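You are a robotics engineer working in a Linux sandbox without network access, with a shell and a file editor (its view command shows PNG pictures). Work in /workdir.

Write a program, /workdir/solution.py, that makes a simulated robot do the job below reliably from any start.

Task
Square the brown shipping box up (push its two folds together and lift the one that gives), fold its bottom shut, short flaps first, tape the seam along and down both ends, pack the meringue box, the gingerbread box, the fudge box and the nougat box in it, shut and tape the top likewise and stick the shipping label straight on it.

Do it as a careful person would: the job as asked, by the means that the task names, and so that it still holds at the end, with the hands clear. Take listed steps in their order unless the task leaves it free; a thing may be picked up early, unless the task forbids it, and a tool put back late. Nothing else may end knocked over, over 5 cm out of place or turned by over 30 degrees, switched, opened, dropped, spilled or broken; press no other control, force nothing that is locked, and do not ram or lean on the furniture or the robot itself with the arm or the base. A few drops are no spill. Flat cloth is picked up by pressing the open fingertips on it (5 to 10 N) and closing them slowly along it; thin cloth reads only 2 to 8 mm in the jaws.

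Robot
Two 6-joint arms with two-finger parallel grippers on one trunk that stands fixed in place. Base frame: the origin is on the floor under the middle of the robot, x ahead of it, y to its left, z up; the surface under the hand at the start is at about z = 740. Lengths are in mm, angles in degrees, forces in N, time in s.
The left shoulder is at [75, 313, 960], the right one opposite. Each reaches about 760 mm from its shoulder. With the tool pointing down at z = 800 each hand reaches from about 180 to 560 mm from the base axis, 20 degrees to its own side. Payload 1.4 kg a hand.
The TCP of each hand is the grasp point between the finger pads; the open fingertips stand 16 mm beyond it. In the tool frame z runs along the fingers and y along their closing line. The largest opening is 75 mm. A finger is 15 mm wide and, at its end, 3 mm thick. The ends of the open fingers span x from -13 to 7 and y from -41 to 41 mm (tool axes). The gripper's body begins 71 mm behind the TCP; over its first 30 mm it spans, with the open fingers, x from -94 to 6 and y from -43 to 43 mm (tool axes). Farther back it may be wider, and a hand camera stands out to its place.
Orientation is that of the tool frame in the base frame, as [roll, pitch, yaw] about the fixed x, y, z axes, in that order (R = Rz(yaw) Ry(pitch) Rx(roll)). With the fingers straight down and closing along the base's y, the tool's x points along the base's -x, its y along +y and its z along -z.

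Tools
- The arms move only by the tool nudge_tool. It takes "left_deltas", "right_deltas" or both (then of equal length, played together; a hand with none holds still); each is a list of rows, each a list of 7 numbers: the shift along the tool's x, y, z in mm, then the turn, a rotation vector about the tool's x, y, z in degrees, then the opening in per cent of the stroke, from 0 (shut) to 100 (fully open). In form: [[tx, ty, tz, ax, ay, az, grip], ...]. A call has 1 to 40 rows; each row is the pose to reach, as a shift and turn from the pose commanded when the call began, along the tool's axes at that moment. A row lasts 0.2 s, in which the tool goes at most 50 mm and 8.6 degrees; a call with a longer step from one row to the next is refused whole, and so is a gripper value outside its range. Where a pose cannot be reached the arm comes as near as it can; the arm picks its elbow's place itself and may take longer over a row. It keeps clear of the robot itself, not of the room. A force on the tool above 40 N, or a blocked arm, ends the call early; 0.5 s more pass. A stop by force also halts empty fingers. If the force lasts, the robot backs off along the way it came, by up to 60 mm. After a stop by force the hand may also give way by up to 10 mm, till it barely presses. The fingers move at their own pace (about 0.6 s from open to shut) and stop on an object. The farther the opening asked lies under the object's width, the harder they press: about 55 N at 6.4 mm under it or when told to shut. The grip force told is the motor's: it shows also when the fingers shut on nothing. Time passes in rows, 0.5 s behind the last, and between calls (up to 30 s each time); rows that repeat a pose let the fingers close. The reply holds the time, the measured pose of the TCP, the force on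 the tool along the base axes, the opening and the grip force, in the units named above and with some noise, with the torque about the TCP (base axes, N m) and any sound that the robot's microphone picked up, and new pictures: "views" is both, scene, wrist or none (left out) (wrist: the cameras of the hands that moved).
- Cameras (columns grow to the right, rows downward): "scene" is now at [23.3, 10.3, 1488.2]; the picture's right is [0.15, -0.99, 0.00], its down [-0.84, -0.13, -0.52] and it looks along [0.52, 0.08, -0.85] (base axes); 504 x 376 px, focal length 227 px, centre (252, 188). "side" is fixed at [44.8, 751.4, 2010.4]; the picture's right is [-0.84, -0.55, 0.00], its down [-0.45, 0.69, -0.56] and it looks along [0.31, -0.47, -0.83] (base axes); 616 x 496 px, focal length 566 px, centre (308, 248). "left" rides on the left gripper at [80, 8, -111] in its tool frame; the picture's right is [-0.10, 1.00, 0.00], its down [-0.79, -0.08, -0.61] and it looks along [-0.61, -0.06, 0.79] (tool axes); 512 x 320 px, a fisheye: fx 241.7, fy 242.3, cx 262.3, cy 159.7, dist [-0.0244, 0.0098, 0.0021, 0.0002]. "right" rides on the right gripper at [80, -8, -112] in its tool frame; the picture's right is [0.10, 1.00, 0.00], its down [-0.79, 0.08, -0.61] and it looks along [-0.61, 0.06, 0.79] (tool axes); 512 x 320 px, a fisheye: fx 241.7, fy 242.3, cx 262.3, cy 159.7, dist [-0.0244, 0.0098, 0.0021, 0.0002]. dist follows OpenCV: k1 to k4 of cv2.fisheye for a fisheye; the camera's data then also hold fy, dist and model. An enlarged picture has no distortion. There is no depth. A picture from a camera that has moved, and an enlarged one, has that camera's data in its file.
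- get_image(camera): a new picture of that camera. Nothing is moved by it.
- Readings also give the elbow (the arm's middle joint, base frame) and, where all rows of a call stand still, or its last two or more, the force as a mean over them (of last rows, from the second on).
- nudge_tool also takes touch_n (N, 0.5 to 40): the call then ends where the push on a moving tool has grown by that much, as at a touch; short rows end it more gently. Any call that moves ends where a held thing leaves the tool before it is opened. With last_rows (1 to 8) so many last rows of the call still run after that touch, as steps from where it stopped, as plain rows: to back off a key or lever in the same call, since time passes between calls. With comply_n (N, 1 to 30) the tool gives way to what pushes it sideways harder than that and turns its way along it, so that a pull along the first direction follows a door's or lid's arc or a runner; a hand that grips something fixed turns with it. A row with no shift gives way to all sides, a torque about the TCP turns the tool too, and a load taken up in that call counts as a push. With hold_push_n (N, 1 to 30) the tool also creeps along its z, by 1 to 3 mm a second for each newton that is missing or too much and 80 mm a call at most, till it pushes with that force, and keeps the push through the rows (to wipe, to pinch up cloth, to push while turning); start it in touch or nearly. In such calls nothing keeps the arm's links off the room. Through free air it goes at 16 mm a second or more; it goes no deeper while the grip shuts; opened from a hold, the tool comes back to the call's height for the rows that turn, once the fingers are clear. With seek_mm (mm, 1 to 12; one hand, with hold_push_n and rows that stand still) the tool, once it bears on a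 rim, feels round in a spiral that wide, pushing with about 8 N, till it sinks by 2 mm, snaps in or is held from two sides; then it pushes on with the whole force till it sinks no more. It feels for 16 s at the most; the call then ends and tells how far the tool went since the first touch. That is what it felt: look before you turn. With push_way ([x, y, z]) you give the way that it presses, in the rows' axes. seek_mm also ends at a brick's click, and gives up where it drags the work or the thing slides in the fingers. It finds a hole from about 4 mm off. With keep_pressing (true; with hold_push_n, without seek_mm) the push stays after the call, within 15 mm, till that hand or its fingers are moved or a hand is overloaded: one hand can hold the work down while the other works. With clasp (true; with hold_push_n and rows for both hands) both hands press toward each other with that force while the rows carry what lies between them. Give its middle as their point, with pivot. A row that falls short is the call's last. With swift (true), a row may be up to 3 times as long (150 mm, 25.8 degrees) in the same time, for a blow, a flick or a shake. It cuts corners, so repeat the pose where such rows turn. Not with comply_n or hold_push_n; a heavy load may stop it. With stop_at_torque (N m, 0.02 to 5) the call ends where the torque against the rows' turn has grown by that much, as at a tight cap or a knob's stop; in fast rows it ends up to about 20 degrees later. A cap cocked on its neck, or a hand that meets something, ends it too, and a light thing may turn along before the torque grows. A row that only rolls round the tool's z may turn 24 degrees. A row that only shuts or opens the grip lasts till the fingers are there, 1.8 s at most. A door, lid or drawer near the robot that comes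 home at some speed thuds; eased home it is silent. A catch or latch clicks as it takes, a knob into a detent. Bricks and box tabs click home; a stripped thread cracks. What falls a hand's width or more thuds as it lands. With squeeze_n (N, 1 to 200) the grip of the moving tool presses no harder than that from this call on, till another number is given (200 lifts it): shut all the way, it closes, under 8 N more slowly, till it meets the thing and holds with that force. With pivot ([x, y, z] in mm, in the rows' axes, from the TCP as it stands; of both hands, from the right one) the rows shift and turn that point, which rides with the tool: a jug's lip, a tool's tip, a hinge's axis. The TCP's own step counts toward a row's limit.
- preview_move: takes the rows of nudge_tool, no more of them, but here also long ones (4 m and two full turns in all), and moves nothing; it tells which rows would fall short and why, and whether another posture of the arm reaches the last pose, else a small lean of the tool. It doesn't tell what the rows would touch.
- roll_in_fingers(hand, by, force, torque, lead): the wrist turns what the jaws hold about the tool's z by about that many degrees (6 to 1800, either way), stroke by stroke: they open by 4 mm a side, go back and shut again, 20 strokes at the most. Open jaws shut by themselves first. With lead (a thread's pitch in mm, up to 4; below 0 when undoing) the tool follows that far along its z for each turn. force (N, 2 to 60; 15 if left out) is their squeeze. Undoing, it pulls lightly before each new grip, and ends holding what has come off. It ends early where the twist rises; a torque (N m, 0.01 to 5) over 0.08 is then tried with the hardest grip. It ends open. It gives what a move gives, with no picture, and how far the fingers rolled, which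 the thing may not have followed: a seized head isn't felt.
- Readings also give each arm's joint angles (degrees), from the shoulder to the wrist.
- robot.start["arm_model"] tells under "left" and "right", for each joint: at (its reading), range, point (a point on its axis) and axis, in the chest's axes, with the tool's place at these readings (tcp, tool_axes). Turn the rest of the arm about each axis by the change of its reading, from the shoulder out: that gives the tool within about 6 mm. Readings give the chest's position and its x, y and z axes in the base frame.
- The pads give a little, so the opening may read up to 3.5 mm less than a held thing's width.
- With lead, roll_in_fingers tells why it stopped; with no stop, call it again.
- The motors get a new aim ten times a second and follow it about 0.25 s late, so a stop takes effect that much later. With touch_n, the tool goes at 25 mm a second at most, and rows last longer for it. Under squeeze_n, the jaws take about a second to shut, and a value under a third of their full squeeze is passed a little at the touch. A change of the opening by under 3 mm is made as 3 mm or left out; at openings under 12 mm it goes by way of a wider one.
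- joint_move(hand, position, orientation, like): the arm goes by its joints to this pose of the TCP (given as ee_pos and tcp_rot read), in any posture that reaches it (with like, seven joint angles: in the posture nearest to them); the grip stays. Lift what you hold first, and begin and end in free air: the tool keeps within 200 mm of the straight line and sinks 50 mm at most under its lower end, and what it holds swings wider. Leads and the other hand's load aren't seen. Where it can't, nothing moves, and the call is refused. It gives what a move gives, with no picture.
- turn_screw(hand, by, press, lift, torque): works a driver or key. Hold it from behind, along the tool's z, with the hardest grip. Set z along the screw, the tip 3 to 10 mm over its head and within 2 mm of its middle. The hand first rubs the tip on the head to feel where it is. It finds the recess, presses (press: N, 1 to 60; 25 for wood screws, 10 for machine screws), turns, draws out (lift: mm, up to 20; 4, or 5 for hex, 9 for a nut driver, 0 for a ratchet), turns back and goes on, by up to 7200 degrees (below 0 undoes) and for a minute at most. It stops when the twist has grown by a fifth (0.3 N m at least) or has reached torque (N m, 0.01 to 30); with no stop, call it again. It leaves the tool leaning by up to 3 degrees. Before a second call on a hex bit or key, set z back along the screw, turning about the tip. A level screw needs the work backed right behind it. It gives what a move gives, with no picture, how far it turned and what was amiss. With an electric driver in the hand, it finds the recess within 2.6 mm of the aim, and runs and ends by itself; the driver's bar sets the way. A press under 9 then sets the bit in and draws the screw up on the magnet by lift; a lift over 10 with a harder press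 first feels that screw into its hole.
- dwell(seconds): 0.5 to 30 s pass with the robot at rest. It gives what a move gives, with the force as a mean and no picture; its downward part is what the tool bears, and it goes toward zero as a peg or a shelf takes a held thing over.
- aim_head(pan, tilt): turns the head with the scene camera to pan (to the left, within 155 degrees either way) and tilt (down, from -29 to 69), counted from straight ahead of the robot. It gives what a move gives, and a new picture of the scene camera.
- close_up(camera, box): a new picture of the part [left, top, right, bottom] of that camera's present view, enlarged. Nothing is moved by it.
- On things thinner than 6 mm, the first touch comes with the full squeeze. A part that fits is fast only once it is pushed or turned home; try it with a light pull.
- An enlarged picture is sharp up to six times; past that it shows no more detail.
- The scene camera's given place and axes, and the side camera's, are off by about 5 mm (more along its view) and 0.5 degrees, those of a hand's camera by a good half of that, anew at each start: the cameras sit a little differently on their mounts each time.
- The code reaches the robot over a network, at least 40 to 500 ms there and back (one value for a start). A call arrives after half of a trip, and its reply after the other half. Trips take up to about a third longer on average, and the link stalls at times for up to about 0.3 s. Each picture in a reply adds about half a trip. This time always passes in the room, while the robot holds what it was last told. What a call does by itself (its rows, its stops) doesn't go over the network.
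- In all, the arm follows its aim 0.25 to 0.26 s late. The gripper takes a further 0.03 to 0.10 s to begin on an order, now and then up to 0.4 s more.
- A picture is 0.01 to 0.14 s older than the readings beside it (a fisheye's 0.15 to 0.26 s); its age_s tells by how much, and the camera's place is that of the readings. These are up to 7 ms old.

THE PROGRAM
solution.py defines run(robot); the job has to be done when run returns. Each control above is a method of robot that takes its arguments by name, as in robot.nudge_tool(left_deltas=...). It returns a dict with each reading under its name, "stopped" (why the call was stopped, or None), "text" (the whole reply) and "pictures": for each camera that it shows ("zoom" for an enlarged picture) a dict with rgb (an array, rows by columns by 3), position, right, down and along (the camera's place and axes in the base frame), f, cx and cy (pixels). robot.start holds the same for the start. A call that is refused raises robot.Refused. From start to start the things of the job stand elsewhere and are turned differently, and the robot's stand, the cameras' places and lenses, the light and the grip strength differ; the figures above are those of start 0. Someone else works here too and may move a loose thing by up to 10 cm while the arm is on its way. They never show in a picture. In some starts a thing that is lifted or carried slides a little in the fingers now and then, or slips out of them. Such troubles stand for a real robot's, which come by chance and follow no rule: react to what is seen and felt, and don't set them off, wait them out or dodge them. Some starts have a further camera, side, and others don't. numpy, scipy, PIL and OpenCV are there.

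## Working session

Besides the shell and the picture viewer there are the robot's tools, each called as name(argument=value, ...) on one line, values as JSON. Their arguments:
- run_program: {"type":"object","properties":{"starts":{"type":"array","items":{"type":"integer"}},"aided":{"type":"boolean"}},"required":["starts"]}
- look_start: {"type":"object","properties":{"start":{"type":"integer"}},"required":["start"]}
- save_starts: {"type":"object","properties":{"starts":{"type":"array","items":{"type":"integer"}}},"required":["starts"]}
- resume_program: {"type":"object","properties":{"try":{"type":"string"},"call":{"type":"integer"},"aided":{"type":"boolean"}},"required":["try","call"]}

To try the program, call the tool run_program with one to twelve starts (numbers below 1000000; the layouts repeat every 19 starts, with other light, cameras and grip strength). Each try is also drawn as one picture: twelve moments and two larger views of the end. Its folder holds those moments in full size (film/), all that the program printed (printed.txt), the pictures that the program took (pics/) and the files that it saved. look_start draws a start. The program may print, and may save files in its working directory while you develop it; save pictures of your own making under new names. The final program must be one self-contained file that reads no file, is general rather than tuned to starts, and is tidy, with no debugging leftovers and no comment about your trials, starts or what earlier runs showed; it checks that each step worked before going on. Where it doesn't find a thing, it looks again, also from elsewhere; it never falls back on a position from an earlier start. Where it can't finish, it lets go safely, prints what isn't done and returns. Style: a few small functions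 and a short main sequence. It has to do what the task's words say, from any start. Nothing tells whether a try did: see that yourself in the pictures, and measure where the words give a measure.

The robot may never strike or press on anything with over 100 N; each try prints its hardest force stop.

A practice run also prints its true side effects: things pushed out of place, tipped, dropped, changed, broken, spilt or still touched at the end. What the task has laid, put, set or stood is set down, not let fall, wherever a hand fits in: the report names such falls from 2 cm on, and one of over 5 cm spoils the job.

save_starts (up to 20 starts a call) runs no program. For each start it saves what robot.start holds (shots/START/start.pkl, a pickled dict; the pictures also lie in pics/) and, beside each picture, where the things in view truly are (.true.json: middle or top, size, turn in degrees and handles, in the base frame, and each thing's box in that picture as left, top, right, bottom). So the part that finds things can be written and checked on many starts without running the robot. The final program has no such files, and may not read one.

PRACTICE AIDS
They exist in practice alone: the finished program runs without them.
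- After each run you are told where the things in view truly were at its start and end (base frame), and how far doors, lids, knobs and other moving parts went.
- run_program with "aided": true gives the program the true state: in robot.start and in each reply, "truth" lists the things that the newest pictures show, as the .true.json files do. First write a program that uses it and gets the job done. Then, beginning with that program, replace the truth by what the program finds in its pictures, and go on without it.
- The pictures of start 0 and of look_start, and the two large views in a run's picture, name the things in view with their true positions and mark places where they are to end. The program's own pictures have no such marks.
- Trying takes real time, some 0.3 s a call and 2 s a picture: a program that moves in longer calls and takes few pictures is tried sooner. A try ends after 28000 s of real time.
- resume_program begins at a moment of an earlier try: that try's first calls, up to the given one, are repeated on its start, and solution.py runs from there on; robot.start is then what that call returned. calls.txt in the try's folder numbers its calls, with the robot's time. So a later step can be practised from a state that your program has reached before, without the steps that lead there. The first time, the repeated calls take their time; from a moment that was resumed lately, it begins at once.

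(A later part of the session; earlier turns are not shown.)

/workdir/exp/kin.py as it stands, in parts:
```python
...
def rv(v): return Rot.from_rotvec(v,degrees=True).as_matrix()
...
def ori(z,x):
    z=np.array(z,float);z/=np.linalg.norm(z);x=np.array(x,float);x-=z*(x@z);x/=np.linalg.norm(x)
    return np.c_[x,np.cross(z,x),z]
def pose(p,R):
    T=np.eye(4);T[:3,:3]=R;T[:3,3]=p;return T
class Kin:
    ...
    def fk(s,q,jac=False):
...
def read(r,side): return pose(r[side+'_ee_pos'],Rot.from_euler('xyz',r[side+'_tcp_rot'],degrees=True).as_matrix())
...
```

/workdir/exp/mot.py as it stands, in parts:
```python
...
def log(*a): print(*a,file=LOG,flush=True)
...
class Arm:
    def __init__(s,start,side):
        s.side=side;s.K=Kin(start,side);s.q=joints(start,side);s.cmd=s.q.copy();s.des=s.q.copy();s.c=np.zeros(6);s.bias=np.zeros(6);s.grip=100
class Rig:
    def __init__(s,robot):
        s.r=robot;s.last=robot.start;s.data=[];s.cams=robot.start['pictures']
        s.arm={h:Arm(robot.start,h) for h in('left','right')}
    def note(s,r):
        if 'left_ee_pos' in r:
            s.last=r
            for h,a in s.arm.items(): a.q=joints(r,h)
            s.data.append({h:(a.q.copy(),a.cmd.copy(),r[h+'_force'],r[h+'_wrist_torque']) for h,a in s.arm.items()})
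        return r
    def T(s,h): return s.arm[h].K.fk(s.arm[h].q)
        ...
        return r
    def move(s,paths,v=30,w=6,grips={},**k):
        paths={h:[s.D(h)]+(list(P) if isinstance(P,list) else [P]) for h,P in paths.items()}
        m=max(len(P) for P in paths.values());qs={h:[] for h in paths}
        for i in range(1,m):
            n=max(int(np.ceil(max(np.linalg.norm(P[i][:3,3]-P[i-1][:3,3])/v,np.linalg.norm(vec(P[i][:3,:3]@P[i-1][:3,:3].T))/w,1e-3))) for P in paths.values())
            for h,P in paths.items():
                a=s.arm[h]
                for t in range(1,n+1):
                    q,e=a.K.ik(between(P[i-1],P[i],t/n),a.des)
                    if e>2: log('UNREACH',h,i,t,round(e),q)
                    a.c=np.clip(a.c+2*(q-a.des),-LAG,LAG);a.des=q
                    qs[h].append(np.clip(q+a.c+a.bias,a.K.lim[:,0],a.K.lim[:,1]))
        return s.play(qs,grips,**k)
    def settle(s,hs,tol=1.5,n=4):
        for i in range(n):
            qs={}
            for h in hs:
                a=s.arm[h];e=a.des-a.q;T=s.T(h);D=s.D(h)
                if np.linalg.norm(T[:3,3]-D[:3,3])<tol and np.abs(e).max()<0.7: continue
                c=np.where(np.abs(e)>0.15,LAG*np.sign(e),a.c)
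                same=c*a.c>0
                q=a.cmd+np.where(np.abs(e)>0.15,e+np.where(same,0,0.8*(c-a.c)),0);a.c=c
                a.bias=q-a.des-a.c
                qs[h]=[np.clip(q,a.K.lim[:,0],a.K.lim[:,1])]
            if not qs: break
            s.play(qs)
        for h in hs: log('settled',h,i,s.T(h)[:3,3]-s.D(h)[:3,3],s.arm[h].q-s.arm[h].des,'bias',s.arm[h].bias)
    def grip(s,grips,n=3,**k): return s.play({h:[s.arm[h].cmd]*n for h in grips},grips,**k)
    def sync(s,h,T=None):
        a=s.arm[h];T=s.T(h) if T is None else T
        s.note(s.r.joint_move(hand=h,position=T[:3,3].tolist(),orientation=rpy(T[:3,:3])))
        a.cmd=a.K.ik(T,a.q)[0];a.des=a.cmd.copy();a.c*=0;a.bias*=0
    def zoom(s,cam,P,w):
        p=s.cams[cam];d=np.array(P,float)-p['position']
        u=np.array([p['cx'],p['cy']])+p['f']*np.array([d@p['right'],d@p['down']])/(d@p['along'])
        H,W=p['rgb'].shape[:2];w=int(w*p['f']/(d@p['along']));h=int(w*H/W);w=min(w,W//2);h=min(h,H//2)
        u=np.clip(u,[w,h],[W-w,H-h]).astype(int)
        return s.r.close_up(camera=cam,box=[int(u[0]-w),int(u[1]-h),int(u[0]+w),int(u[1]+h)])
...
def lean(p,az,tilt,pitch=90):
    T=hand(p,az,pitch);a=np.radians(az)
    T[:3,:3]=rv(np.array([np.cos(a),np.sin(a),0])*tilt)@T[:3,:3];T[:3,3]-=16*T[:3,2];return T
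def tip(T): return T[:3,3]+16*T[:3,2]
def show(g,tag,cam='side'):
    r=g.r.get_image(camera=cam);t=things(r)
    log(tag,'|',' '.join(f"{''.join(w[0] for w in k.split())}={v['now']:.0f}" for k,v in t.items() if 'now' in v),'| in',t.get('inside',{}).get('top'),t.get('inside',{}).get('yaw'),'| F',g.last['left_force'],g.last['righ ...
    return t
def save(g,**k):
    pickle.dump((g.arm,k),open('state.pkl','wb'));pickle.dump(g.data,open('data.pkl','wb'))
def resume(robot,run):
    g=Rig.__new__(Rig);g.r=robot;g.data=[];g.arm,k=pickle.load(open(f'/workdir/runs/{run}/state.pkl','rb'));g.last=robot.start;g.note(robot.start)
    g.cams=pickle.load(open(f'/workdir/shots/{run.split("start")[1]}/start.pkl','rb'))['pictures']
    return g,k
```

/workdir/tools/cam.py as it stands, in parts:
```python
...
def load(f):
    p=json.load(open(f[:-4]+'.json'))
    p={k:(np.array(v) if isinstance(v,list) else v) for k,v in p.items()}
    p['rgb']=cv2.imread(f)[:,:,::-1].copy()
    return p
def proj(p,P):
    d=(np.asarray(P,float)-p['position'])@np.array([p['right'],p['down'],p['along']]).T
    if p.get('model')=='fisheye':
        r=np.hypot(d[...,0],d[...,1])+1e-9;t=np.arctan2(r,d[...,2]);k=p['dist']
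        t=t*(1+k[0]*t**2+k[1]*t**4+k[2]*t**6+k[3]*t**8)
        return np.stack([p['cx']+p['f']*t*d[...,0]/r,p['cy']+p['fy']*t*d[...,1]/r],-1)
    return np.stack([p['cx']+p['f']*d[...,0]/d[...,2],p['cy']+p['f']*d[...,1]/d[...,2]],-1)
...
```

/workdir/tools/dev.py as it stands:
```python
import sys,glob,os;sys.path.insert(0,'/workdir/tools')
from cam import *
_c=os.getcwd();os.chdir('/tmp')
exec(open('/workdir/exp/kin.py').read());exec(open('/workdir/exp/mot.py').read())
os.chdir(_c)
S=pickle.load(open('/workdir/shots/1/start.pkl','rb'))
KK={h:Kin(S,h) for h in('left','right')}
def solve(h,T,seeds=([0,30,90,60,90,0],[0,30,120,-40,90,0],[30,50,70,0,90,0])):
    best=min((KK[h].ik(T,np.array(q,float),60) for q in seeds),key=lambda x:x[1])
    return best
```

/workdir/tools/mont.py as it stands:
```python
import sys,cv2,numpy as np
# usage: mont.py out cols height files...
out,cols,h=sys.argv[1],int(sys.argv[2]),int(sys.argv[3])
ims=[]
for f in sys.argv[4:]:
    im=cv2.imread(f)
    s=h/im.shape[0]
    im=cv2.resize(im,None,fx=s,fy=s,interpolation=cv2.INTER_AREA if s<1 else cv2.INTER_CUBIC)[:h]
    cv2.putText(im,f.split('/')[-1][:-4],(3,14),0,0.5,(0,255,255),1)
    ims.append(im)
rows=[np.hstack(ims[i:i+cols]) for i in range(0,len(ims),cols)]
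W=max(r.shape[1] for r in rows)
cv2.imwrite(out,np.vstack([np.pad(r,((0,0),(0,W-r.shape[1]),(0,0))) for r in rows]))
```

View /workdir/view/a.png

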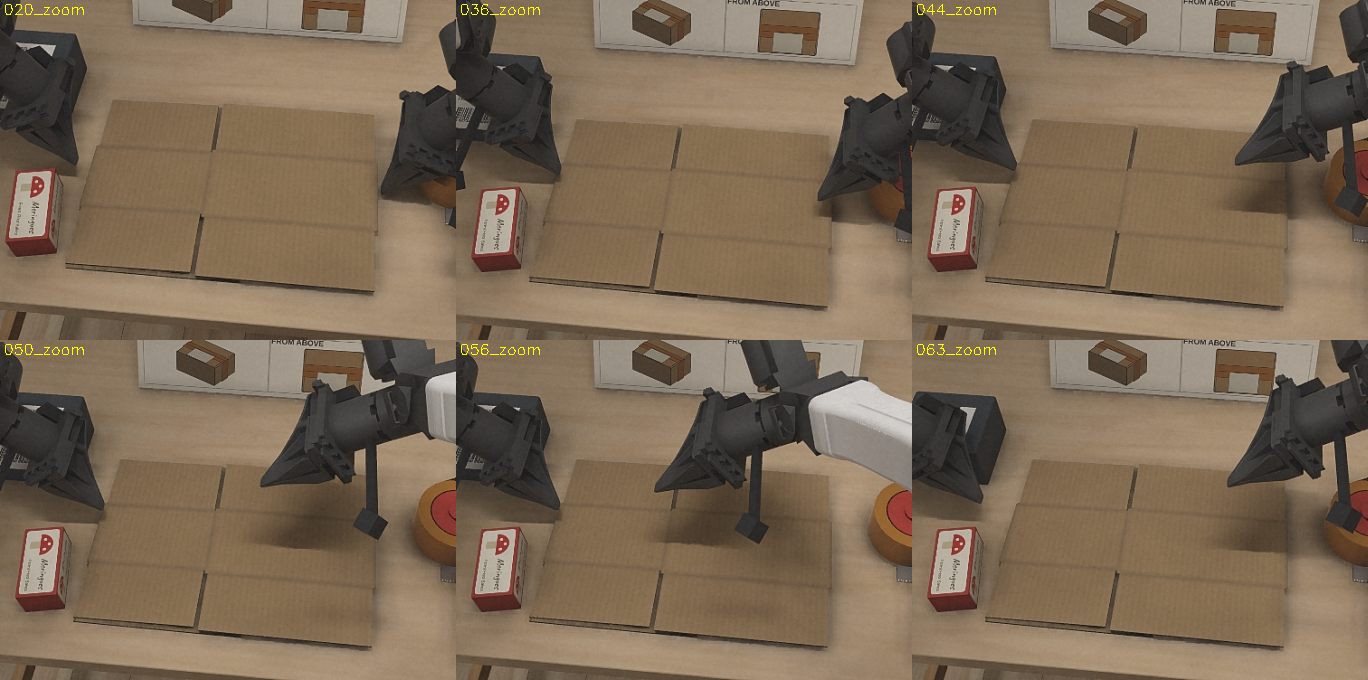

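```bash
cd /workdir; python3 - <<'E'
s=open('exp/mot.py').read()
s=s.replace("pickle.dump((g.arm,k),","pickle.dump(({h:{n:v for n,v in vars(a).items() if n!='K'} for h,a in g.arm.items()},k),")
a=s.index('def resume');s=s[:a]+'''def resume(robot,run):
    st=pickle.load(open(f'/workdir/shots/{run.split("start")[1]}/start.pkl','rb'));now=robot.start
    class R: start=st
    g=Rig(R);g.r=robot;A,k=pickle.load(open(f'/workdir/runs/{run}/state.pkl','rb'))
    for h in A: vars(g.arm[h]).update(A[h])
    g.note(now)
    return g,k
'''
open('exp/mot.py','w').write(s)
E
cat > exp/e3.py <<'E'
def run(robot):
    g=Rig(robot)
    for h in('left','right'): g.sync(h)
    X=475
    L=lambda y,z,t=0: lean([X,y,z],0,-t,80)
    R=lambda y,z,t=15: lean([X,y,z],0,t,80)
    g.move({'left':L(305,850),'right':R(-108,850)},grips={'left':0,'right':0})
    g.move({'left':L(305,765),'right':R(-108,765)});g.settle(['left','right'])
    for z in range(760,728,-4):
        g.move({'left':L(305,z),'right':R(-108,z)})
        log(z,tip(g.T('left')),tip(g.T('right')),g.last['left_force'],g.last['right_force'])
    zl,zr=tip(g.T('left'))[2],tip(g.T('right'))[2]
    g.zoom('scene',[X,100,760],300)
    for d in (15,30,45,60):
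        g.move({'left':L(305-d,zl),'right':R(-108+d,zr)},v=5);show(g,d)
    g.zoom('scene',[X,100,760],300)
    for dz in (5,10,15,20,30,40):
        g.move({'left':L(245,zl),'right':R(-48,zr+dz)},v=5);show(g,dz)
    g.zoom('scene',[X,100,760],300)
    save(g,zl=zl,zr=zr)
E
cat exp/kin.py exp/mot.py exp/e3.py > solution.py
```

```text
(no output)
```

run_program(starts=[1], aided=true)

```text
start 1: the program ran to its end; ended at 42 s after 39 calls; force stops 0; side effects: order right is still touched; order left is still touched; picture: runs/008_start1/film.png
truly, at the start (base frame, mm): meringue box middle [409.0, 337.0, 761.0], turned -169.0 degrees; brown shipping box inside top [433.0, 180.0, 823.0], turned -90.0 degrees; gingerbread box middle [401.0, 509.0, 757.0], turned -46.0 degrees; fudge box middle [491.0, -370.0, 755.0], turned 93.0 degrees; nougat box middle [379.0, -408.0, 754.0], turned 130.0 degrees; shipping label middle [583.0, 400.0, 815.0], turned -90.0 degrees; short toadstool stem middle [448.0, -570.0, 777.0], turned -90.0 degrees; tall toadstool stem middle [498.0, -620.0, 788.0], turned -90.0 degrees; chocolate fir middle [548.0, -570.0, 795.0], turned -90.0 degrees; red tape gun middle [486.0, -204.0, 769.0], turned -2.0 degrees; short toadstool stem middle [448.0, -670.0, 777.0], turned -90.0 degrees; chocolate fir middle [548.0, -620.0, 795.0], turned -90.0 degrees; cake pillar middle [598.0, -570.0, 801.0], turned -90.0 degrees; drying block middle [523.0, -645.0, 754.0], turned -90.0 degrees; chocolate fir middle [548.0, -670.0, 795.0], turned -90.0 degrees; cake pillar middle [598.0, -620.0, 801.0], turned -90.0 degrees
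truly, at the end (base frame, mm): meringue box middle [409.0, 337.0, 761.0], turned -169.0 degrees; brown shipping box inside top [438.0, 183.0, 832.0], turned -93.0 degrees; gingerbread box middle [401.0, 509.0, 757.0], turned -46.0 degrees; fudge box middle [491.0, -370.0, 755.0], turned 93.0 degrees; nougat box middle [379.0, -408.0, 754.0], turned 130.0 degrees; shipping label middle [583.0, 400.0, 815.0], turned -90.0 degrees; brown shipping box left wall middle [482.0, 209.0, 755.0], turned to 2.0 degrees (shut 90.0, open 0.0); brown shipping box right wall middle [470.0, -11.0, 756.0], turned to 2.0 degrees (shut 90.0, open 0.0); brown shipping box left bottom flap middle [394.0, 214.0, 758.0], turned to 0.0 degrees (shut 90.0, open 0.0); brown shipping box back wall middle [472.0, 19.0, 762.0], turned to 178.0 degrees (shut 90.0, open 0.0); brown shipping box right bottom flap middle [383.0, -6.0, 759.0], turned to -0.0 degrees (shut 90.0, open 0.0); red tape gun middle [486.0, -204.0, 769.0], turned -2.0 degrees; brown shipping box left top flap middle [569.0, 205.0, 753.0], turned to 0.0 degrees (shut 90.0, open 0.0); brown shipping box front bottom flap middle [389.0, 184.0, 752.0], turned to 0.0 degrees (shut 90.0, open 0.0); brown shipping box back bottom flap middle [381.0, 24.0, 765.0], turned to 0.0 degrees (shut 90.0, open 0.0); brown shipping box back top flap middle [563.0, 15.0, 760.0], turned to 0.0 degrees (shut 90.0, open 0.0)
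truly, parts that move: brown shipping box left wall turns from 90 (shut) to 0 (open) degrees: 2 at the start, 2 to 2 on the way, 2 at the end; brown shipping box right wall turns from 90 (shut) to 0 (open) degrees: 2 at the start, 2 to 2 on the way, 2 at the end; brown shipping box left bottom flap turns from 90 (shut) to 0 (open) degrees: 0 at the start, 0 to 0 on the way, 0 at the end; brown shipping box back wall turns from 90 (shut) to 0 (open) degrees: 178 at the start, 178 to 178 on the way, 178 at the end; brown shipping box left top flap turns from 90 (shut) to 0 (open) degrees: 0 at the start, 0 to 0 on the way, 0 at the end; brown shipping box right bottom flap turns from 90 (shut) to 0 (open) degrees: -0 at the start, -0 to -0 on the way, -0 at the end; brown shipping box right top flap turns from 90 (shut) to 0 (open) degrees: -0 at the start, -0 to -0 on the way, -0 at the end; brown shipping box back bottom flap turns from 90 (shut) to 0 (open) degrees: 0 at the start, 0 to 0 on the way, 0 at the end
```

```bash
cd /workdir; d=$(ls -d runs/*/ | tail -1); cat $d/log.txt | sed 's/ [a-z]*f=-*0//g' | cut -c1-250; python3 tools/mont.py view/a.png 3 340 $d/pics/*zoom.png
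python3 - <<'E'
exec(open('/workdir/tools/dev.py').read())
D=pickle.load(open(sorted(glob.glob('runs/*/'))[-1]+'data.pkl','rb'))
np.set_printoptions(precision=3)
for h in('left','right'):
    E=[];Tq=[]
    for d in D[3:]:
        q,c,F,M=d[h];_,Jm,_=KK[h].fk(q,True)
        Tq.append(Jm[:3].T@np.array(F)*180/np.pi/1000+Jm[3:].T@np.array(M));E.append(np.radians(q-c))
    E=np.array(E);Tq=np.array(Tq)
    for j in range(6):
        A=np.c_[E[:,j],E[:,j]*0+1];k=np.linalg.lstsq(A,Tq[:,j],rcond=None)[0];print(h,j,k,np.std(A@k-Tq[:,j]).round(3),np.degrees([E[:,j].min(),E[:,j].max()]))
E
```

```text
settled left 3 [1.2 0.5 0.3] [-0.   0.  -0.1 -0.1  0.1 -0. ] bias [-0.1  0.   0.1 -0.1 -0.2 -0.3]
settled right 3 [-2.6  0.1  0.3] [ 0.1 -0.  -0.   0.7  0.   0.3] bias [-0.   0.3 -0.3  0.1 -0.2  0.1]
760 [478.6 306.2 764.6] [ 472.4 -107.7  764. ] [-2.0, -0.6, 3.6] [0.5, -0.4, 2.4]
756 [481.5 306.3 760.5] [ 474.  -107.1  757.3] [0.3, -0.2, 4.3] [0.5, -0.2, 2.8]
752 [478.  306.5 753.4] [ 471.3 -108.4  749.3] [-2.6, -0.1, 2.0] [-0.3, -1.0, 2.7]
748 [476.6 306.5 749.5] [ 471.2 -108.4  745.7] [-2.2, -1.0, 3.6] [-1.0, -0.6, 3.4]
744 [474.7 306.5 745.6] [ 473.4 -107.6  744.4] [0.1, -0.1, 2.7] [0.7, -0.4, 3.5]
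740 [474.2 306.5 740.8] [ 473.3 -107.7  740.1] [0.5, -0.7, 3.8] [0.6, -0.8, 4.0]
736 [474.7 306.5 740.1] [ 473.2 -107.7  735.8] [-1.0, -1.8, 5.9] [0.3, -1.0, 3.3]
732 [475.1 306.5 740.1] [ 474.9 -107.2  735.2] [-2.1, -1.7, 9.1] [1.4, -0.4, 5.6]
15 | rw=2 lw=2 bw=178 | in [434.0, 181.0, 824.0] -90.0 | F [-2.3, 1.6, -1.4] [-9.1, -4.3, 2.2] tips [472.2 298.  741.2] [475.5 -94.5 735.4]
30 | lw=2 rw=2 bw=178 | in [433.0, 183.0, 824.0] -90.0 | F [-2.7, 5.3, 0.1] [-10.6, -7.5, 4.0] tips [469.5 292.3 741.3] [475.8 -91.8 735.8]
45 | lw=2 rw=2 bw=178 | in [437.0, 182.0, 827.0] -91.0 | F [-6.8, 7.7, 0.2] [-10.8, -10.8, 5.2] tips [474.9 291.3 746.2] [475.5 -91.6 735.5]
60 | lw=2 rw=2 bw=178 | in [439.0, 182.0, 828.0] -91.0 | F [-8.8, 11.4, 2.1] [-10.5, -12.8, 6.1] tips [477.  290.1 748.1] [475.6 -90.8 736.4]
5 | lw=2 rw=2 bw=178 | in [439.0, 181.0, 828.0] -91.0 | F [-7.7, 10.8, 1.8] [-8.3, -13.1, 2.0] tips [476.6 289.1 747.5] [475.2 -92.4 736.4]
10 | lw=2 rw=2 bw=178 | in [439.0, 181.0, 828.0] -91.0 | F [-7.0, 10.3, 1.4] [-1.3, -9.4, -1.2] tips [477.3 289.  747.8] [475.4 -91.9 737.1]
15 | lw=2 rw=2 bw=178 | in [439.0, 181.0, 828.0] -91.0 | F [-7.3, 10.1, 1.8] [0.6, -9.5, -3.3] tips [477.3 289.3 747.9] [474.8 -92.5 737. ]
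20 | lw=2 rw=2 bw=178 | in [438.0, 181.0, 828.0] -92.0 | F [-7.1, 10.0, 0.9] [0.6, -8.3, -4.2] tips [477.3 289.3 747.9] [471.6 -93.3 736.9]
30 | lw=2 rw=2 bw=178 | in [438.0, 181.0, 830.0] -93.0 | F [-6.6, 9.1, 0.2] [0.8, -7.5, -5.5] tips [476.9 287.8 747.2] [466.1 -93.9 743.2]
40 | lw=2 rw=2 bw=178 | in [438.0, 183.0, 832.0] -93.0 | F [-7.2, 9.1, 2.2] [-1.1, -9.1, -5.6] tips [477.6 287.6 747.5] [464.8 -94.4 753. ]
left 0 [77.675 -0.149] 0.215 [-3.007  0.507]
left 1 [76.341  1.609] 0.901 [-2.518  0.465]
left 2 [117.427   0.61 ] 0.46 [-0.836  1.086]
left 3 [-27.443   1.277] 0.672 [-0.978  2.105]
left 4 [13.888 -0.005] 0.17 [-0.74   6.772]
left 5 [11.709  0.043] 0.065 [-3.274  1.306]
right 0 [70.508  0.157] 0.417 [-3.011 -0.204]
right 1 [39.556  0.519] 1.178 [-2.372  2.384]
right 2 [89.096  0.237] 1.039 [-0.898  2.48 ]
right 3 [19.205  0.339] 1.316 [-1.131  3.681]
right 4 [13.337  0.021] 0.162 [-0.849  5.453]
right 5 [12.452  0.048] 0.095 [-3.235  0.982]
```

View /workdir/view/a.png

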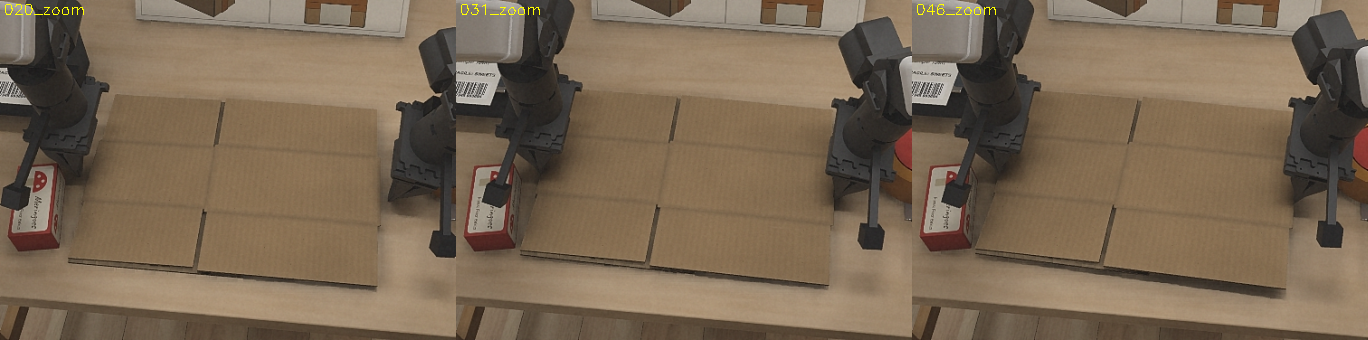

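```bash
cd /workdir; python3 - <<'E'
exec(open('/workdir/tools/dev.py').read())
D=pickle.load(open(sorted(glob.glob('runs/*/'))[-1]+'data.pkl','rb'))
np.set_printoptions(precision=2)
for h in('left','right'):
    for d in D[4::3]:
        q,c,F,M=d[h];_,Jm,_=KK[h].fk(q,True)
        Jt=np.vstack([Jm[:3]*180/np.pi/1000,Jm[3:]]).T
        e=np.radians(q-c);K=np.array([80,80,80,12,12,12])
        print(h,'e',q-c,'tau',Jt@np.r_[F,M],'Ke',K*e,'F',F,'Fm',np.linalg.solve(Jt,K*e)[:3])
E
```

```text
left e [ 0.51 -1.07  0.93  1.11  1.2   1.31] tau [ 0.33  0.58  2.12  1.66 -0.07  0.16] Ke [ 0.71 -1.49  1.3   0.23  0.25  0.27] F [-6.3, -1.2, 1.7] Fm [-12.07  -2.54   2.41]
left e [ 0.51 -1.07  0.79 -0.98 -0.74 -0.78] tau [ 0.25  0.86  2.22  1.48 -0.15 -0.09] Ke [ 0.71 -1.49  1.11 -0.2  -0.15 -0.16] F [-6.5, -0.4, 0.5] Fm [-12.17  -1.37   1.25]
left e [ 0.41 -1.3  -0.41  0.62 -0.64 -0.68] tau [ 0.1  -0.23  0.63  0.69 -0.09 -0.06] Ke [ 0.57 -1.81 -0.57  0.13 -0.13 -0.14] F [-2.6, -0.1, 2.0] Fm [-2.01 -0.97  4.65]
left e [ 0.41 -1.59 -0.36  0.59 -0.64 -0.68] tau [ 0.32 -1.48 -0.86 -0.01 -0.19  0.01] Ke [ 0.57 -2.21 -0.5   0.12 -0.13 -0.14] F [0.5, -0.7, 3.8] Fm [-3.58 -1.    5.59]
left e [-0.61  0.46  0.16 -0.85  0.81 -1.06] tau [-0.56  0.93  1.1   0.48  0.34 -0.17] Ke [-0.85  0.65  0.22 -0.18  0.17 -0.22] F [-2.3, 1.6, -1.4] Fm [ 0.24  2.45 -2.09]
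left e [-3.01 -1.32  1.09  0.1   6.47 -3.27] tau [-4.47  1.01  3.21  2.29  1.76 -0.65] Ke [-4.2  -1.84  1.52  0.02  1.36 -0.69] F [-8.8, 11.4, 2.1] Fm [-14.11  12.37   2.93]
left e [-2.81 -1.22  0.99  0.1   6.77 -2.87] tau [-3.96  0.83  2.68  1.92  1.66 -0.59] Ke [-3.92 -1.7   1.38  0.02  1.42 -0.6 ] F [-7.3, 10.1, 1.8] Fm [-12.86  11.42   2.74]
left e [-2.61 -1.12  0.89  0.1   6.77 -2.67] tau [-3.58  0.7   2.6   1.94  1.47 -0.51] Ke [-3.64 -1.56  1.24  0.02  1.42 -0.56] F [-7.2, 9.1, 2.2] Fm [-11.61  10.57   2.54]
right e [-0.3  -1.05  1.26  1.21 -0.7   0.98] tau [ 0.22  1.39  3.23  2.28 -0.2   0.01] Ke [-0.42 -1.46  1.76  0.25 -0.15  0.21] F [-8.6, -3.2, 0.9] Fm [-14.77  -5.26   2.01]
right e [-0.3   0.77 -0.75 -0.47 -0.85 -0.87] tau [-0.8  -0.68 -2.16 -1.64  0.3  -0.13] Ke [-0.42  1.07 -1.05 -0.1  -0.18 -0.18] F [6.8, 0.8, -1.4] Fm [10.23  1.68 -1.41]
right e [-0.2  -1.22 -0.45  1.11 -0.55 -0.76] tau [-0.26 -0.96 -0.32  0.17 -0.05 -0.08] Ke [-0.28 -1.71 -0.63  0.23 -0.11 -0.16] F [-0.3, -1.0, 2.7] Fm [-0.54 -1.39  4.63]
right e [-0.2  -1.48 -0.66  1.18 -0.55 -0.77] tau [-0.38 -1.68 -0.93 -0.04 -0.1  -0.01] Ke [-0.28 -2.07 -0.93  0.25 -0.11 -0.16] F [0.6, -0.8, 4.0] Fm [ 0.31 -1.14  5.62]
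right e [-0.49 -1.47  1.33 -1.08 -0.6  -1.13] tau [ 0.2   1.03  3.15  2.23 -0.17 -0.3 ] Ke [-0.69 -2.05  1.85 -0.23 -0.13 -0.24] F [-9.1, -4.3, 2.2] Fm [-17.94  -8.24   3.07]
right e [-3.01 -2.37  1.49  3.68  4.35 -3.23] tau [-2.94  0.23  3.83  3.36  0.85 -0.68] Ke [-4.2  -3.31  2.08  0.77  0.91 -0.68] F [-10.5, -12.8, 6.1] Fm [-18.27 -18.49   7.58]
right e [-2.81  1.57  1.67  2.26  5.35 -2.73] tau [-3.86  1.98  1.78  0.66  1.44 -0.6 ] Ke [-3.92  2.19  2.34  0.47  1.12 -0.57] F [0.6, -9.5, -3.3] Fm [ -2.91 -11.18  -4.53]
right e [-2.51  2.29  2.48  2.83  5.45 -2.63] tau [-3.3   3.16  2.76  0.98  1.38 -0.56] Ke [-3.51  3.2   3.46  0.59  1.14 -0.55] F [-1.1, -9.1, -5.6] Fm [ -6.62 -11.93  -7.31]
```

```bash
cd /workdir; python3 - <<'E'
s=open('exp/mot.py').read()
s=s.replace("def move(s,paths,v=30,w=6,grips={},**k):","def move(s,paths,v=30,w=6,grips={},force={},n0=1,**k):")
s=s.replace("s.grip=100\n","s.grip=100;s.F=np.zeros(3);s.at=np.array([0,0,16.]);s.load=None\n")
s=s.replace("""            for h,P in paths.items():
                a=s.arm[h]
""","""            n=max(n,n0)
            for h,P in paths.items():
                a=s.arm[h];F0=a.F;F1=np.array(force.get(h,F0),float)
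                if F1.ndim>1: F1=F1[i-1]
""")
s=s.replace("""qs[h].append(np.clip(q+a.c+a.bias,""","""a.F=F0+(F1-F0)*t/n
                    qs[h].append(np.clip(q+a.c+a.bias+a.off(q),""")
s=s.replace("a.bias=q-a.des-a.c","a.bias=q-a.des-a.c-a.off(a.des)")
s=s.replace("class Rig:","""    def Jp(s,q,at):
        T,Jm,_=s.K.fk(q,True);return (Jm[:3]*180/np.pi+np.cross(Jm[3:].T,T[:3,:3]@at).T)/1000
    def off(s,q):
        tau=s.Jp(q,s.at).T@s.F
        if s.load is not None: tau=tau+s.Jp(q,s.load[1]).T@[0,0,s.load[0]]
        return np.degrees(tau/KP)
KP=np.array([80,80,80,12,12,12.])
class Rig:""")
s=s.replace("""for k,v in t.items() if 'now' in v)""","""for k,v in sorted(t.items()) if 'now' in v and abs(v['now'])>0.6)""")
open('exp/mot.py','w').write(s)
E
cat > exp/e3.py <<'E'
def run(robot):
    g=Rig(robot)
    for h in('left','right'): g.sync(h)
    X=478
    L=lambda y,z,t=8: lean([X,y,z],0,-t,80)
    R=lambda y,z,t=20: lean([X,y,z],0,t,80)
    g.move({'left':L(305,850),'right':R(-108,850)},grips={'left':0,'right':0})
    g.move({'left':L(305,765),'right':R(-108,765)});g.settle(['left','right'])
    zl,zr=741,736
    g.move({'left':[L(305,zl),L(293,zl)],'right':[R(-108,zr),R(-93,zr)]},v=8)
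    for F in (5,10,15,20,25,30,35):
        g.move({'left':L(293,zl),'right':R(-93,zr)},force={'left':[0,-F,-3],'right':[0,F,0]},n0=3);t=show(g,F)
        if t['left wall']['now']>5: break
    g.zoom('scene',[X,100,760],300)
    for dz in (5,10,15):
        g.move({'left':L(293,zl),'right':R(-93,zr+dz)},v=5);show(g,dz)
    g.zoom('scene',[X,100,760],300)
    save(g,zl=zl,zr=zr)
E
cat exp/kin.py exp/mot.py exp/e3.py > solution.py
```

```text
(no output)
```

run_program(starts=[1], aided=true)

```text
start 1: the program ran to its end; ended at 34 s after 30 calls; force stops 0; side effects: order right is still touched; order left is still touched; picture: runs/009_start1/film.png
truly, at the start (base frame, mm): meringue box middle [409.0, 337.0, 761.0], turned -169.0 degrees; brown shipping box inside top [433.0, 180.0, 823.0], turned -90.0 degrees; gingerbread box middle [401.0, 509.0, 757.0], turned -46.0 degrees; fudge box middle [491.0, -370.0, 755.0], turned 93.0 degrees; nougat box middle [379.0, -408.0, 754.0], turned 130.0 degrees; shipping label middle [583.0, 400.0, 815.0], turned -90.0 degrees; short toadstool stem middle [448.0, -570.0, 777.0], turned -90.0 degrees; tall toadstool stem middle [498.0, -620.0, 788.0], turned -90.0 degrees; chocolate fir middle [548.0, -570.0, 795.0], turned -90.0 degrees; red tape gun middle [486.0, -204.0, 769.0], turned -2.0 degrees; short toadstool stem middle [448.0, -670.0, 777.0], turned -90.0 degrees; chocolate fir middle [548.0, -620.0, 795.0], turned -90.0 degrees; cake pillar middle [598.0, -570.0, 801.0], turned -90.0 degrees; drying block middle [523.0, -645.0, 754.0], turned -90.0 degrees; chocolate fir middle [548.0, -670.0, 795.0], turned -90.0 degrees; cake pillar middle [598.0, -620.0, 801.0], turned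 -90.0 degrees
truly, at the end (base frame, mm): meringue box middle [409.0, 337.0, 761.0], turned -169.0 degrees; brown shipping box inside top [432.0, 184.0, 825.0], turned -92.0 degrees; gingerbread box middle [401.0, 509.0, 757.0], turned -46.0 degrees; fudge box middle [491.0, -370.0, 755.0], turned 93.0 degrees; nougat box middle [379.0, -408.0, 754.0], turned 130.0 degrees; shipping label middle [583.0, 400.0, 815.0], turned -90.0 degrees; brown shipping box left wall middle [477.0, 213.0, 749.0], turned to 2.0 degrees (shut 90.0, open 0.0); brown shipping box right wall middle [470.0, -8.0, 746.0], turned to 2.0 degrees (shut 90.0, open 0.0); red tape gun middle [486.0, -204.0, 769.0], turned -2.0 degrees; brown shipping box back wall middle [471.0, 23.0, 753.0], turned to 178.0 degrees (shut 90.0, open 0.0); brown shipping box left bottom flap middle [390.0, 215.0, 750.0], turned to 0.0 degrees (shut 90.0, open 0.0); brown shipping box right bottom flap middle [383.0, -5.0, 746.0], turned to -0.0 degrees (shut 90.0, open 0.0); brown shipping box left top flap middle [565.0, 210.0, 749.0], turned to 0.0 degrees (shut 90.0, open 0.0); brown shipping box front bottom flap middle [385.0, 185.0, 743.0], turned to 0.0 degrees (shut 90.0, open 0.0); brown shipping box back bottom flap middle [380.0, 26.0, 753.0], turned to 0.0 degrees (shut 90.0, open 0.0); brown shipping box front top flap middle [568.0, 180.0, 742.0], turned to 0.0 degrees (shut 90.0, open 0.0)
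truly, parts that move: brown shipping box left wall turns from 90 (shut) to 0 (open) degrees: 2 at the start, 2 to 2 on the way, 2 at the end; brown shipping box right wall turns from 90 (shut) to 0 (open) degrees: 2 at the start, 2 to 2 on the way, 2 at the end; brown shipping box left bottom flap turns from 90 (shut) to 0 (open) degrees: 0 at the start, 0 to 0 on the way, 0 at the end; brown shipping box left top flap turns from 90 (shut) to 0 (open) degrees: 0 at the start, 0 to 0 on the way, 0 at the end; brown shipping box back wall turns from 90 (shut) to 0 (open) degrees: 178 at the start, 178 to 178 on the way, 178 at the end; brown shipping box right bottom flap turns from 90 (shut) to 0 (open) degrees: -0 at the start, -0 to -0 on the way, -0 at the end; brown shipping box right top flap turns from 90 (shut) to 0 (open) degrees: -0 at the start, -0 to -0 on the way, -0 at the end; brown shipping box back bottom flap turns from 90 (shut) to 0 (open) degrees: 0 at the start, 0 to 0 on the way, 0 at the end
```

```bash
cd /workdir; d=$(ls -d runs/*/ | tail -1); cat $d/log.txt | cut -c1-250; python3 tools/mont.py view/a.png 3 340 $d/pics/*zoom.png
```

```text
settled left 3 [0.7 0.5 1.1] [-0.1 -0.1 -0.2  0.2 -0.  -0.1] bias [-0.2  0.  -0.2 -0.2  0.1  0.2]
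settled right 3 [ 0.9 -0.2 -0.2] [-0.1  0.1 -0.2 -0.  -0.1 -0.2] bias [-0.   0.2 -0.1 -0.3  0.  -0.1]
5 | bw=178 lw=2 rw=2 | in [434.0, 182.0, 823.0] -90.0 | F [1.1, 5.9, 4.0] [-7.1, -8.5, 2.4] tips [479.6 291.  741.4] [478.3 -90.1 737.1]
10 | bw=178 lw=2 rw=2 | in [434.0, 182.0, 823.0] -90.0 | F [1.6, 10.2, 6.2] [-8.9, -12.9, 2.4] tips [479.  289.1 740.4] [477.9 -88.7 737. ]
15 | bw=178 lw=2 rw=2 | in [434.0, 182.0, 823.0] -90.0 | F [2.3, 16.2, 6.3] [-6.3, -17.2, 1.8] tips [478.9 287.7 740.5] [477.7 -87.3 737.3]
20 | bw=178 lw=2 rw=2 | in [434.0, 182.0, 824.0] -90.0 | F [-0.9, 19.1, 6.9] [-5.4, -20.4, 2.7] tips [478.9 285.6 740.6] [477.7 -85.8 737.9]
25 | bw=178 lw=2 rw=2 | in [435.0, 182.0, 824.0] -90.0 | F [2.9, 23.3, 5.3] [-5.6, -25.2, 1.8] tips [478.9 284.1 740.8] [477.  -84.3 737.9]
30 | bw=178 lw=2 rw=2 | in [435.0, 182.0, 824.0] -90.0 | F [-0.6, 27.3, 5.6] [-8.6, -30.7, 1.0] tips [478.1 282.  740.5] [477.1 -83.1 738.5]
35 | bw=178 lw=2 rw=2 | in [435.0, 182.0, 824.0] -90.0 | F [-2.2, 31.4, 6.3] [-2.7, -34.3, 1.4] tips [477.6 280.6 740.6] [476.9 -81.7 738.8]
5 | bw=178 lw=2 rw=2 | in [435.0, 182.0, 824.0] -90.0 | F [-1.0, 2.8, -0.1] [0.8, -3.5, -2.7] tips [478.9 292.3 740.9] [477.6 -90.6 736.3]
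10 | bw=178 lw=2 rw=2 | in [432.0, 184.0, 824.0] -92.0 | F [0.3, 3.8, 1.2] [-0.5, -3.5, -5.4] tips [478.9 292.3 740.9] [467.6 -90.4 737.2]
15 | bw=178 lw=2 rw=2 | in [432.0, 184.0, 825.0] -92.0 | F [-0.3, 4.0, 0.2] [0.2, -4.9, -5.2] tips [478.9 292.3 740.9] [466.  -90.6 739.2]
```

```bash
cd /workdir; python3 - <<'E'
s=open('exp/e3.py').read()
a=s.index('    for F in');
s=s[:a]+'''    g.move({'left':L(291,zl),'right':R(-90,zr)},force={'left':[0,-10,-3],'right':[0,10,0]},n0=3);t=show(g,10)
    for F,dz in ((12,8),(12,16),(16,20),(20,20),(24,20),(28,20),(28,30),(28,40)):
        g.move({'left':L(291,zl),'right':R(-90,zr+dz)},force={'left':[0,-F,-3],'right':[0,F,2]},n0=3);t=show(g,(F,dz))
        log('   e',g.arm['left'].q-g.arm['left'].cmd,g.arm['right'].q-g.arm['right'].cmd,[(k,t[k]['centre']) for k in('left wall','right wall') if k in t])
        if t['left wall']['now']>5: break
    g.zoom('scene',[X,100,760],300)
    g.zoom('scene',[X,-90,760],70);g.zoom('side',[X,290,760],100)
    save(g,zl=zl,zr=zr)
'''
open('exp/e3.py','w').write(s)
E
cat exp/kin.py exp/mot.py exp/e3.py > solution.py
```

```text
(no output)
```

run_program(starts=[1], aided=true)

```text
start 1: the program ran to its end; ended at 33 s after 30 calls; force stops 0; side effects: order is still touched; order right is still touched; order left is still touched; picture: runs/010_start1/film.png
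truly, at the start (base frame, mm): meringue box middle [409.0, 337.0, 761.0], turned -169.0 degrees; brown shipping box inside top [433.0, 180.0, 823.0], turned -90.0 degrees; gingerbread box middle [401.0, 509.0, 757.0], turned -46.0 degrees; fudge box middle [491.0, -370.0, 755.0], turned 93.0 degrees; nougat box middle [379.0, -408.0, 754.0], turned 130.0 degrees; shipping label middle [583.0, 400.0, 815.0], turned -90.0 degrees; short toadstool stem middle [448.0, -570.0, 777.0], turned -90.0 degrees; tall toadstool stem middle [498.0, -620.0, 788.0], turned -90.0 degrees; chocolate fir middle [548.0, -570.0, 795.0], turned -90.0 degrees; red tape gun middle [486.0, -204.0, 769.0], turned -2.0 degrees; short toadstool stem middle [448.0, -670.0, 777.0], turned -90.0 degrees; chocolate fir middle [548.0, -620.0, 795.0], turned -90.0 degrees; cake pillar middle [598.0, -570.0, 801.0], turned -90.0 degrees; drying block middle [523.0, -645.0, 754.0], turned -90.0 degrees; chocolate fir middle [548.0, -670.0, 795.0], turned -90.0 degrees; cake pillar middle [598.0, -620.0, 801.0], turned -90.0 degrees
truly, at the end (base frame, mm): meringue box middle [408.0, 337.0, 761.0], turned -169.0 degrees; brown shipping box inside top [435.0, 191.0, 836.0], turned -89.0 degrees; gingerbread box middle [401.0, 509.0, 757.0], turned -46.0 degrees; fudge box middle [491.0, -370.0, 755.0], turned 93.0 degrees; nougat box middle [379.0, -408.0, 754.0], turned 130.0 degrees; shipping label middle [583.0, 400.0, 815.0], turned -90.0 degrees; brown shipping box left wall middle [479.0, 213.0, 758.0], turned to 2.0 degrees (shut 90.0, open 0.0); brown shipping box right wall middle [482.0, -6.0, 780.0], turned to 2.0 degrees (shut 90.0, open 0.0); brown shipping box left bottom flap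 middle [391.0, 212.0, 758.0], turned to 0.0 degrees (shut 90.0, open 0.0); red tape gun middle [486.0, -204.0, 769.0], turned -2.0 degrees; brown shipping box back wall middle [481.0, 25.0, 783.0], turned to 178.0 degrees (shut 90.0, open 0.0); brown shipping box right bottom flap middle [394.0, -7.0, 780.0], turned to -0.0 degrees (shut 90.0, open 0.0); brown shipping box left top flap middle [566.0, 214.0, 758.0], turned to 0.0 degrees (shut 90.0, open 0.0); brown shipping box front bottom flap middle [388.0, 181.0, 755.0], turned to 0.0 degrees (shut 90.0, open 0.0); brown shipping box back bottom flap middle [390.0, 24.0, 783.0], turned to 0.0 degrees (shut 90.0, open 0.0); brown shipping box front top flap middle [571.0, 184.0, 755.0], turned to 0.0 degrees (shut 90.0, open 0.0)
truly, parts that move: brown shipping box left wall turns from 90 (shut) to 0 (open) degrees: 2 at the start, 2 to 2 on the way, 2 at the end; brown shipping box right wall turns from 90 (shut) to 0 (open) degrees: 2 at the start, 2 to 2 on the way, 2 at the end; brown shipping box left bottom flap turns from 90 (shut) to 0 (open) degrees: 0 at the start, 0 to 0 on the way, 0 at the end; brown shipping box left top flap turns from 90 (shut) to 0 (open) degrees: 0 at the start, 0 to 0 on the way, 0 at the end; brown shipping box back wall turns from 90 (shut) to 0 (open) degrees: 178 at the start, 178 to 178 on the way, 178 at the end; brown shipping box right bottom flap turns from 90 (shut) to 0 (open) degrees: -0 at the start, -0 to -0 on the way, -0 at the end; brown shipping box right top flap turns from 90 (shut) to 0 (open) degrees: -0 at the start, -0 to -0 on the way, -0 at the end; brown shipping box back bottom flap turns from 90 (shut) to 0 (open) degrees: 0 at the start, 0 to 0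 on the way, 0 at the end
```

```bash
cd /workdir; d=$(ls -d runs/*/ | tail -1); cat $d/log.txt | cut -c1-250; python3 tools/mont.py view/a.png 3 340 $d/pics/*zoom.png
```

```text
settled left 3 [-1.  -1.8  0.2] [ 0.1  0.  -0.1  0.4 -0.2  0.1] bias [-0.2  0.   0.2  0.3  0.  -0.2]
settled right 3 [-3.4 -0.4 -1.5] [0.1 0.1 0.  0.7 0.2 0.2] bias [-0.   0.2 -0.1  0.  -0.2  0.1]
10 | bw=178 lw=2 rw=2 | in [434.0, 182.0, 823.0] -90.0 | F [1.9, 11.3, 6.4] [-7.7, -13.7, 2.9] tips [475.1 287.8 741.5] [479.  -89.4 737.5]
(12, 8) | bw=178 lw=2 rw=2 | in [433.0, 182.0, 824.0] -90.0 | F [0.6, 14.0, 6.2] [0.0, -13.6, -5.7] tips [475.3 287.  741.2] [478.9 -88.9 740.1]
   e [-3.7 -1.9 -1.2  0.1  9.4 -3.3] [-4.   2.7  2.1  3.5  8.5 -3.6] [('left wall', [478.0, 212.0, 749.0]), ('right wall', [479.0, -8.0, 746.0])]
(12, 16) | bw=178 lw=2 rw=2 | in [433.0, 184.0, 827.0] -90.0 | F [1.0, 12.5, 6.0] [-1.0, -12.6, -4.6] tips [475.3 287.  741.2] [478.7 -89.  749.6]
   e [-3.7 -1.9 -1.2  0.1  9.4 -3.3] [-4.   2.6  2.4  3.4  8.5 -3.5] [('left wall', [478.0, 212.0, 751.0]), ('right wall', [478.0, -8.0, 753.0])]
(16, 20) | bw=178 lw=2 rw=2 | in [433.0, 185.0, 828.0] -90.0 | F [3.6, 16.5, 6.3] [-1.5, -16.8, -5.0] tips [475.7 286.  741.2] [478.4 -87.9 754.7]
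   e [-4.8 -1.9 -1.3 -0.2 12.7 -4.1] [-5.1  2.8  2.3  5.5 11.4 -4.3] [('left wall', [478.0, 212.0, 752.0]), ('right wall', [478.0, -8.0, 758.0])]
(20, 20) | bw=178 lw=2 rw=2 | in [433.0, 186.0, 829.0] -90.0 | F [3.7, 19.9, 6.1] [4.3, -19.0, -4.7] tips [475.4 284.9 740.9] [478.  -86.5 757.1]
   e [-5.9 -1.9 -1.2 -0.5 16.1 -4.9] [-6.2  2.7  2.6  7.2 14.2 -5.1] [('left wall', [478.0, 212.0, 752.0]), ('right wall', [479.0, -8.0, 760.0])]
(24, 20) | bw=178 lw=2 rw=2 | in [434.0, 186.0, 829.0] -90.0 | F [1.0, 24.0, 7.2] [1.0, -23.8, -4.3] tips [475.4 283.5 741. ] [478.  -85.3 758.4]
   e [-7.  -1.9 -1.3 -0.7 19.3 -5.7] [-7.3  2.8  2.9  8.9 17.1 -5.9] [('left wall', [478.0, 212.0, 752.0]), ('right wall', [479.0, -8.0, 760.0])]
(28, 20) | bw=178 lw=2 rw=2 | in [434.0, 186.0, 829.0] -90.0 | F [-1.5, 26.2, 5.4] [2.9, -26.7, -3.5] tips [475.3 281.7 741.1] [477.7 -84.  759.4]
   e [-8.  -2.  -1.3 -0.9 22.7 -6.4] [-8.3  2.9  3.2 10.4 19.8 -6.7] [('left wall', [478.0, 212.0, 753.0]), ('right wall', [479.0, -8.0, 760.0])]
(28, 30) | bw=178 lw=2 rw=2 | in [434.0, 188.0, 832.0] -90.0 | F [-0.5, 26.4, 6.6] [-2.0, -27.5, -2.8] tips [475.3 281.7 741.1] [478.5 -83.8 769.1]
   e [-8.  -2.  -1.3 -0.9 22.7 -6.4] [-8.2  2.7  3.5  9.8 20.1 -6.7] [('left wall', [478.0, 213.0, 755.0]), ('right wall', [480.0, -7.0, 769.0])]
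(28, 40) | bw=178 lw=2 rw=2 | in [434.0, 191.0, 835.0] -89.0 | F [-1.2, 26.8, 5.8] [-1.5, -26.4, -2.8] tips [475.3 281.7 741.1] [480.5 -81.7 781.8]
   e [-8.  -2.  -1.3 -0.9 22.7 -6.4] [-8.   2.3  3.4  9.5 20.2 -6.7] [('left wall', [479.0, 213.0, 757.0]), ('right wall', [481.0, -6.0, 779.0])]
```

View /workdir/view/a.png

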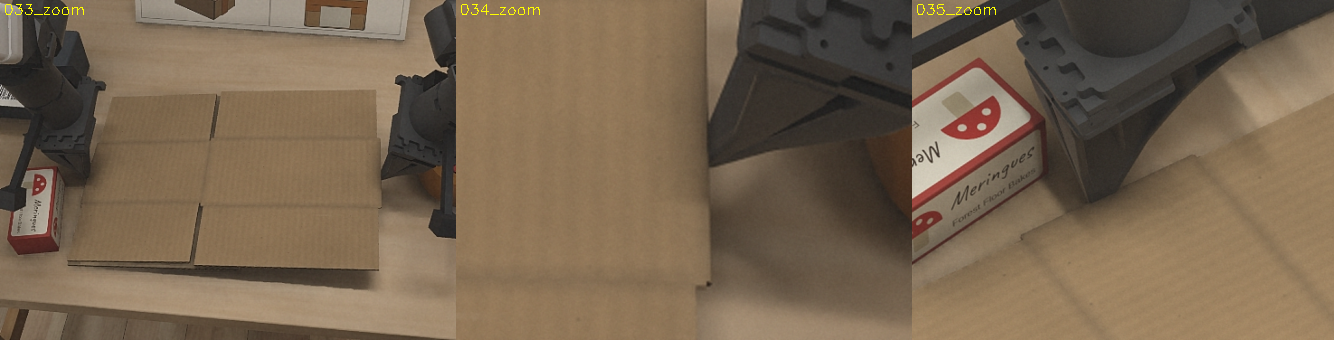

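```bash
cd /workdir; cat > exp/e4.py <<'E'
def run(robot):
    g=Rig(robot);out=[]
    for h in('left','right'): g.sync(h)
    C=g.cams['scene']['position'];P=np.array([480,-40,1080.]);d=(P-C)/np.linalg.norm(P-C)
    z=np.array([0.5,0.8,0.1]);z-=d*(z@d)
    for roll,gr in ((0,0),(0,100),(-90,100),(-90,0)):
        T=pose(P,ori(z,d)@rv([0,0,roll]))
        g.move({'right':T},grips={'right':gr});g.settle(['right']);g.grip({'right':gr})
        for w,o in((170,-60),(50,-10)):
            p=g.zoom('scene',P+o*T[:3,2],w)['pictures']['zoom'];out.append((p,g.T('right')))
    pickle.dump(out,open('out.pkl','wb'))
E
cat exp/kin.py exp/mot.py exp/e4.py > solution.py
cat > tools/ov.py <<'E'
exec(open('/workdir/tools/dev.py').read())
out=pickle.load(open(sorted(glob.glob('runs/*/'))[-1]+'out.pkl','rb'))
ims=[]
for i,(p,T) in enumerate(out):
    ax=1 if i<4 else 0
    s=1.6 if i%2==0 else 5; z0=-200 if i%2==0 else -40; c0=-150 if i%2==0 else -50
    Z,A=np.meshgrid(z0+np.arange(380)/s,c0+np.arange(480)/s,indexing='ij')
    L=np.zeros(Z.shape+(3,));L[...,2]=Z;L[...,ax]=A
    uv=proj(p,L@T[:3,:3].T+T[:3,3]).astype(np.float32)
    im=cv2.remap(p['rgb'],uv[...,0],uv[...,1],cv2.INTER_CUBIC)[:,:,::-1].copy()
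    im=np.clip(im*1.4,0,255).astype(np.uint8)
    st=20 if i%2==0 else 10
    for k in range(-200,200,st):
        r=int((k-z0)*s);c=int((k-c0)*s)
        if 0<=r<380: im[r,::5]=(0,255,0);cv2.putText(im,str(k),(0,r),0,0.35,(0,255,255))
        if 0<=c<480: im[::5,c]=(0,255,0);cv2.putText(im,str(k),(c,10),0,0.3,(0,255,255))
    ims.append(im)
cv2.imwrite('view/a.png',np.vstack([np.hstack(ims[k::2]) for k in(0,1)]))
E
```

```text
(no output)
```

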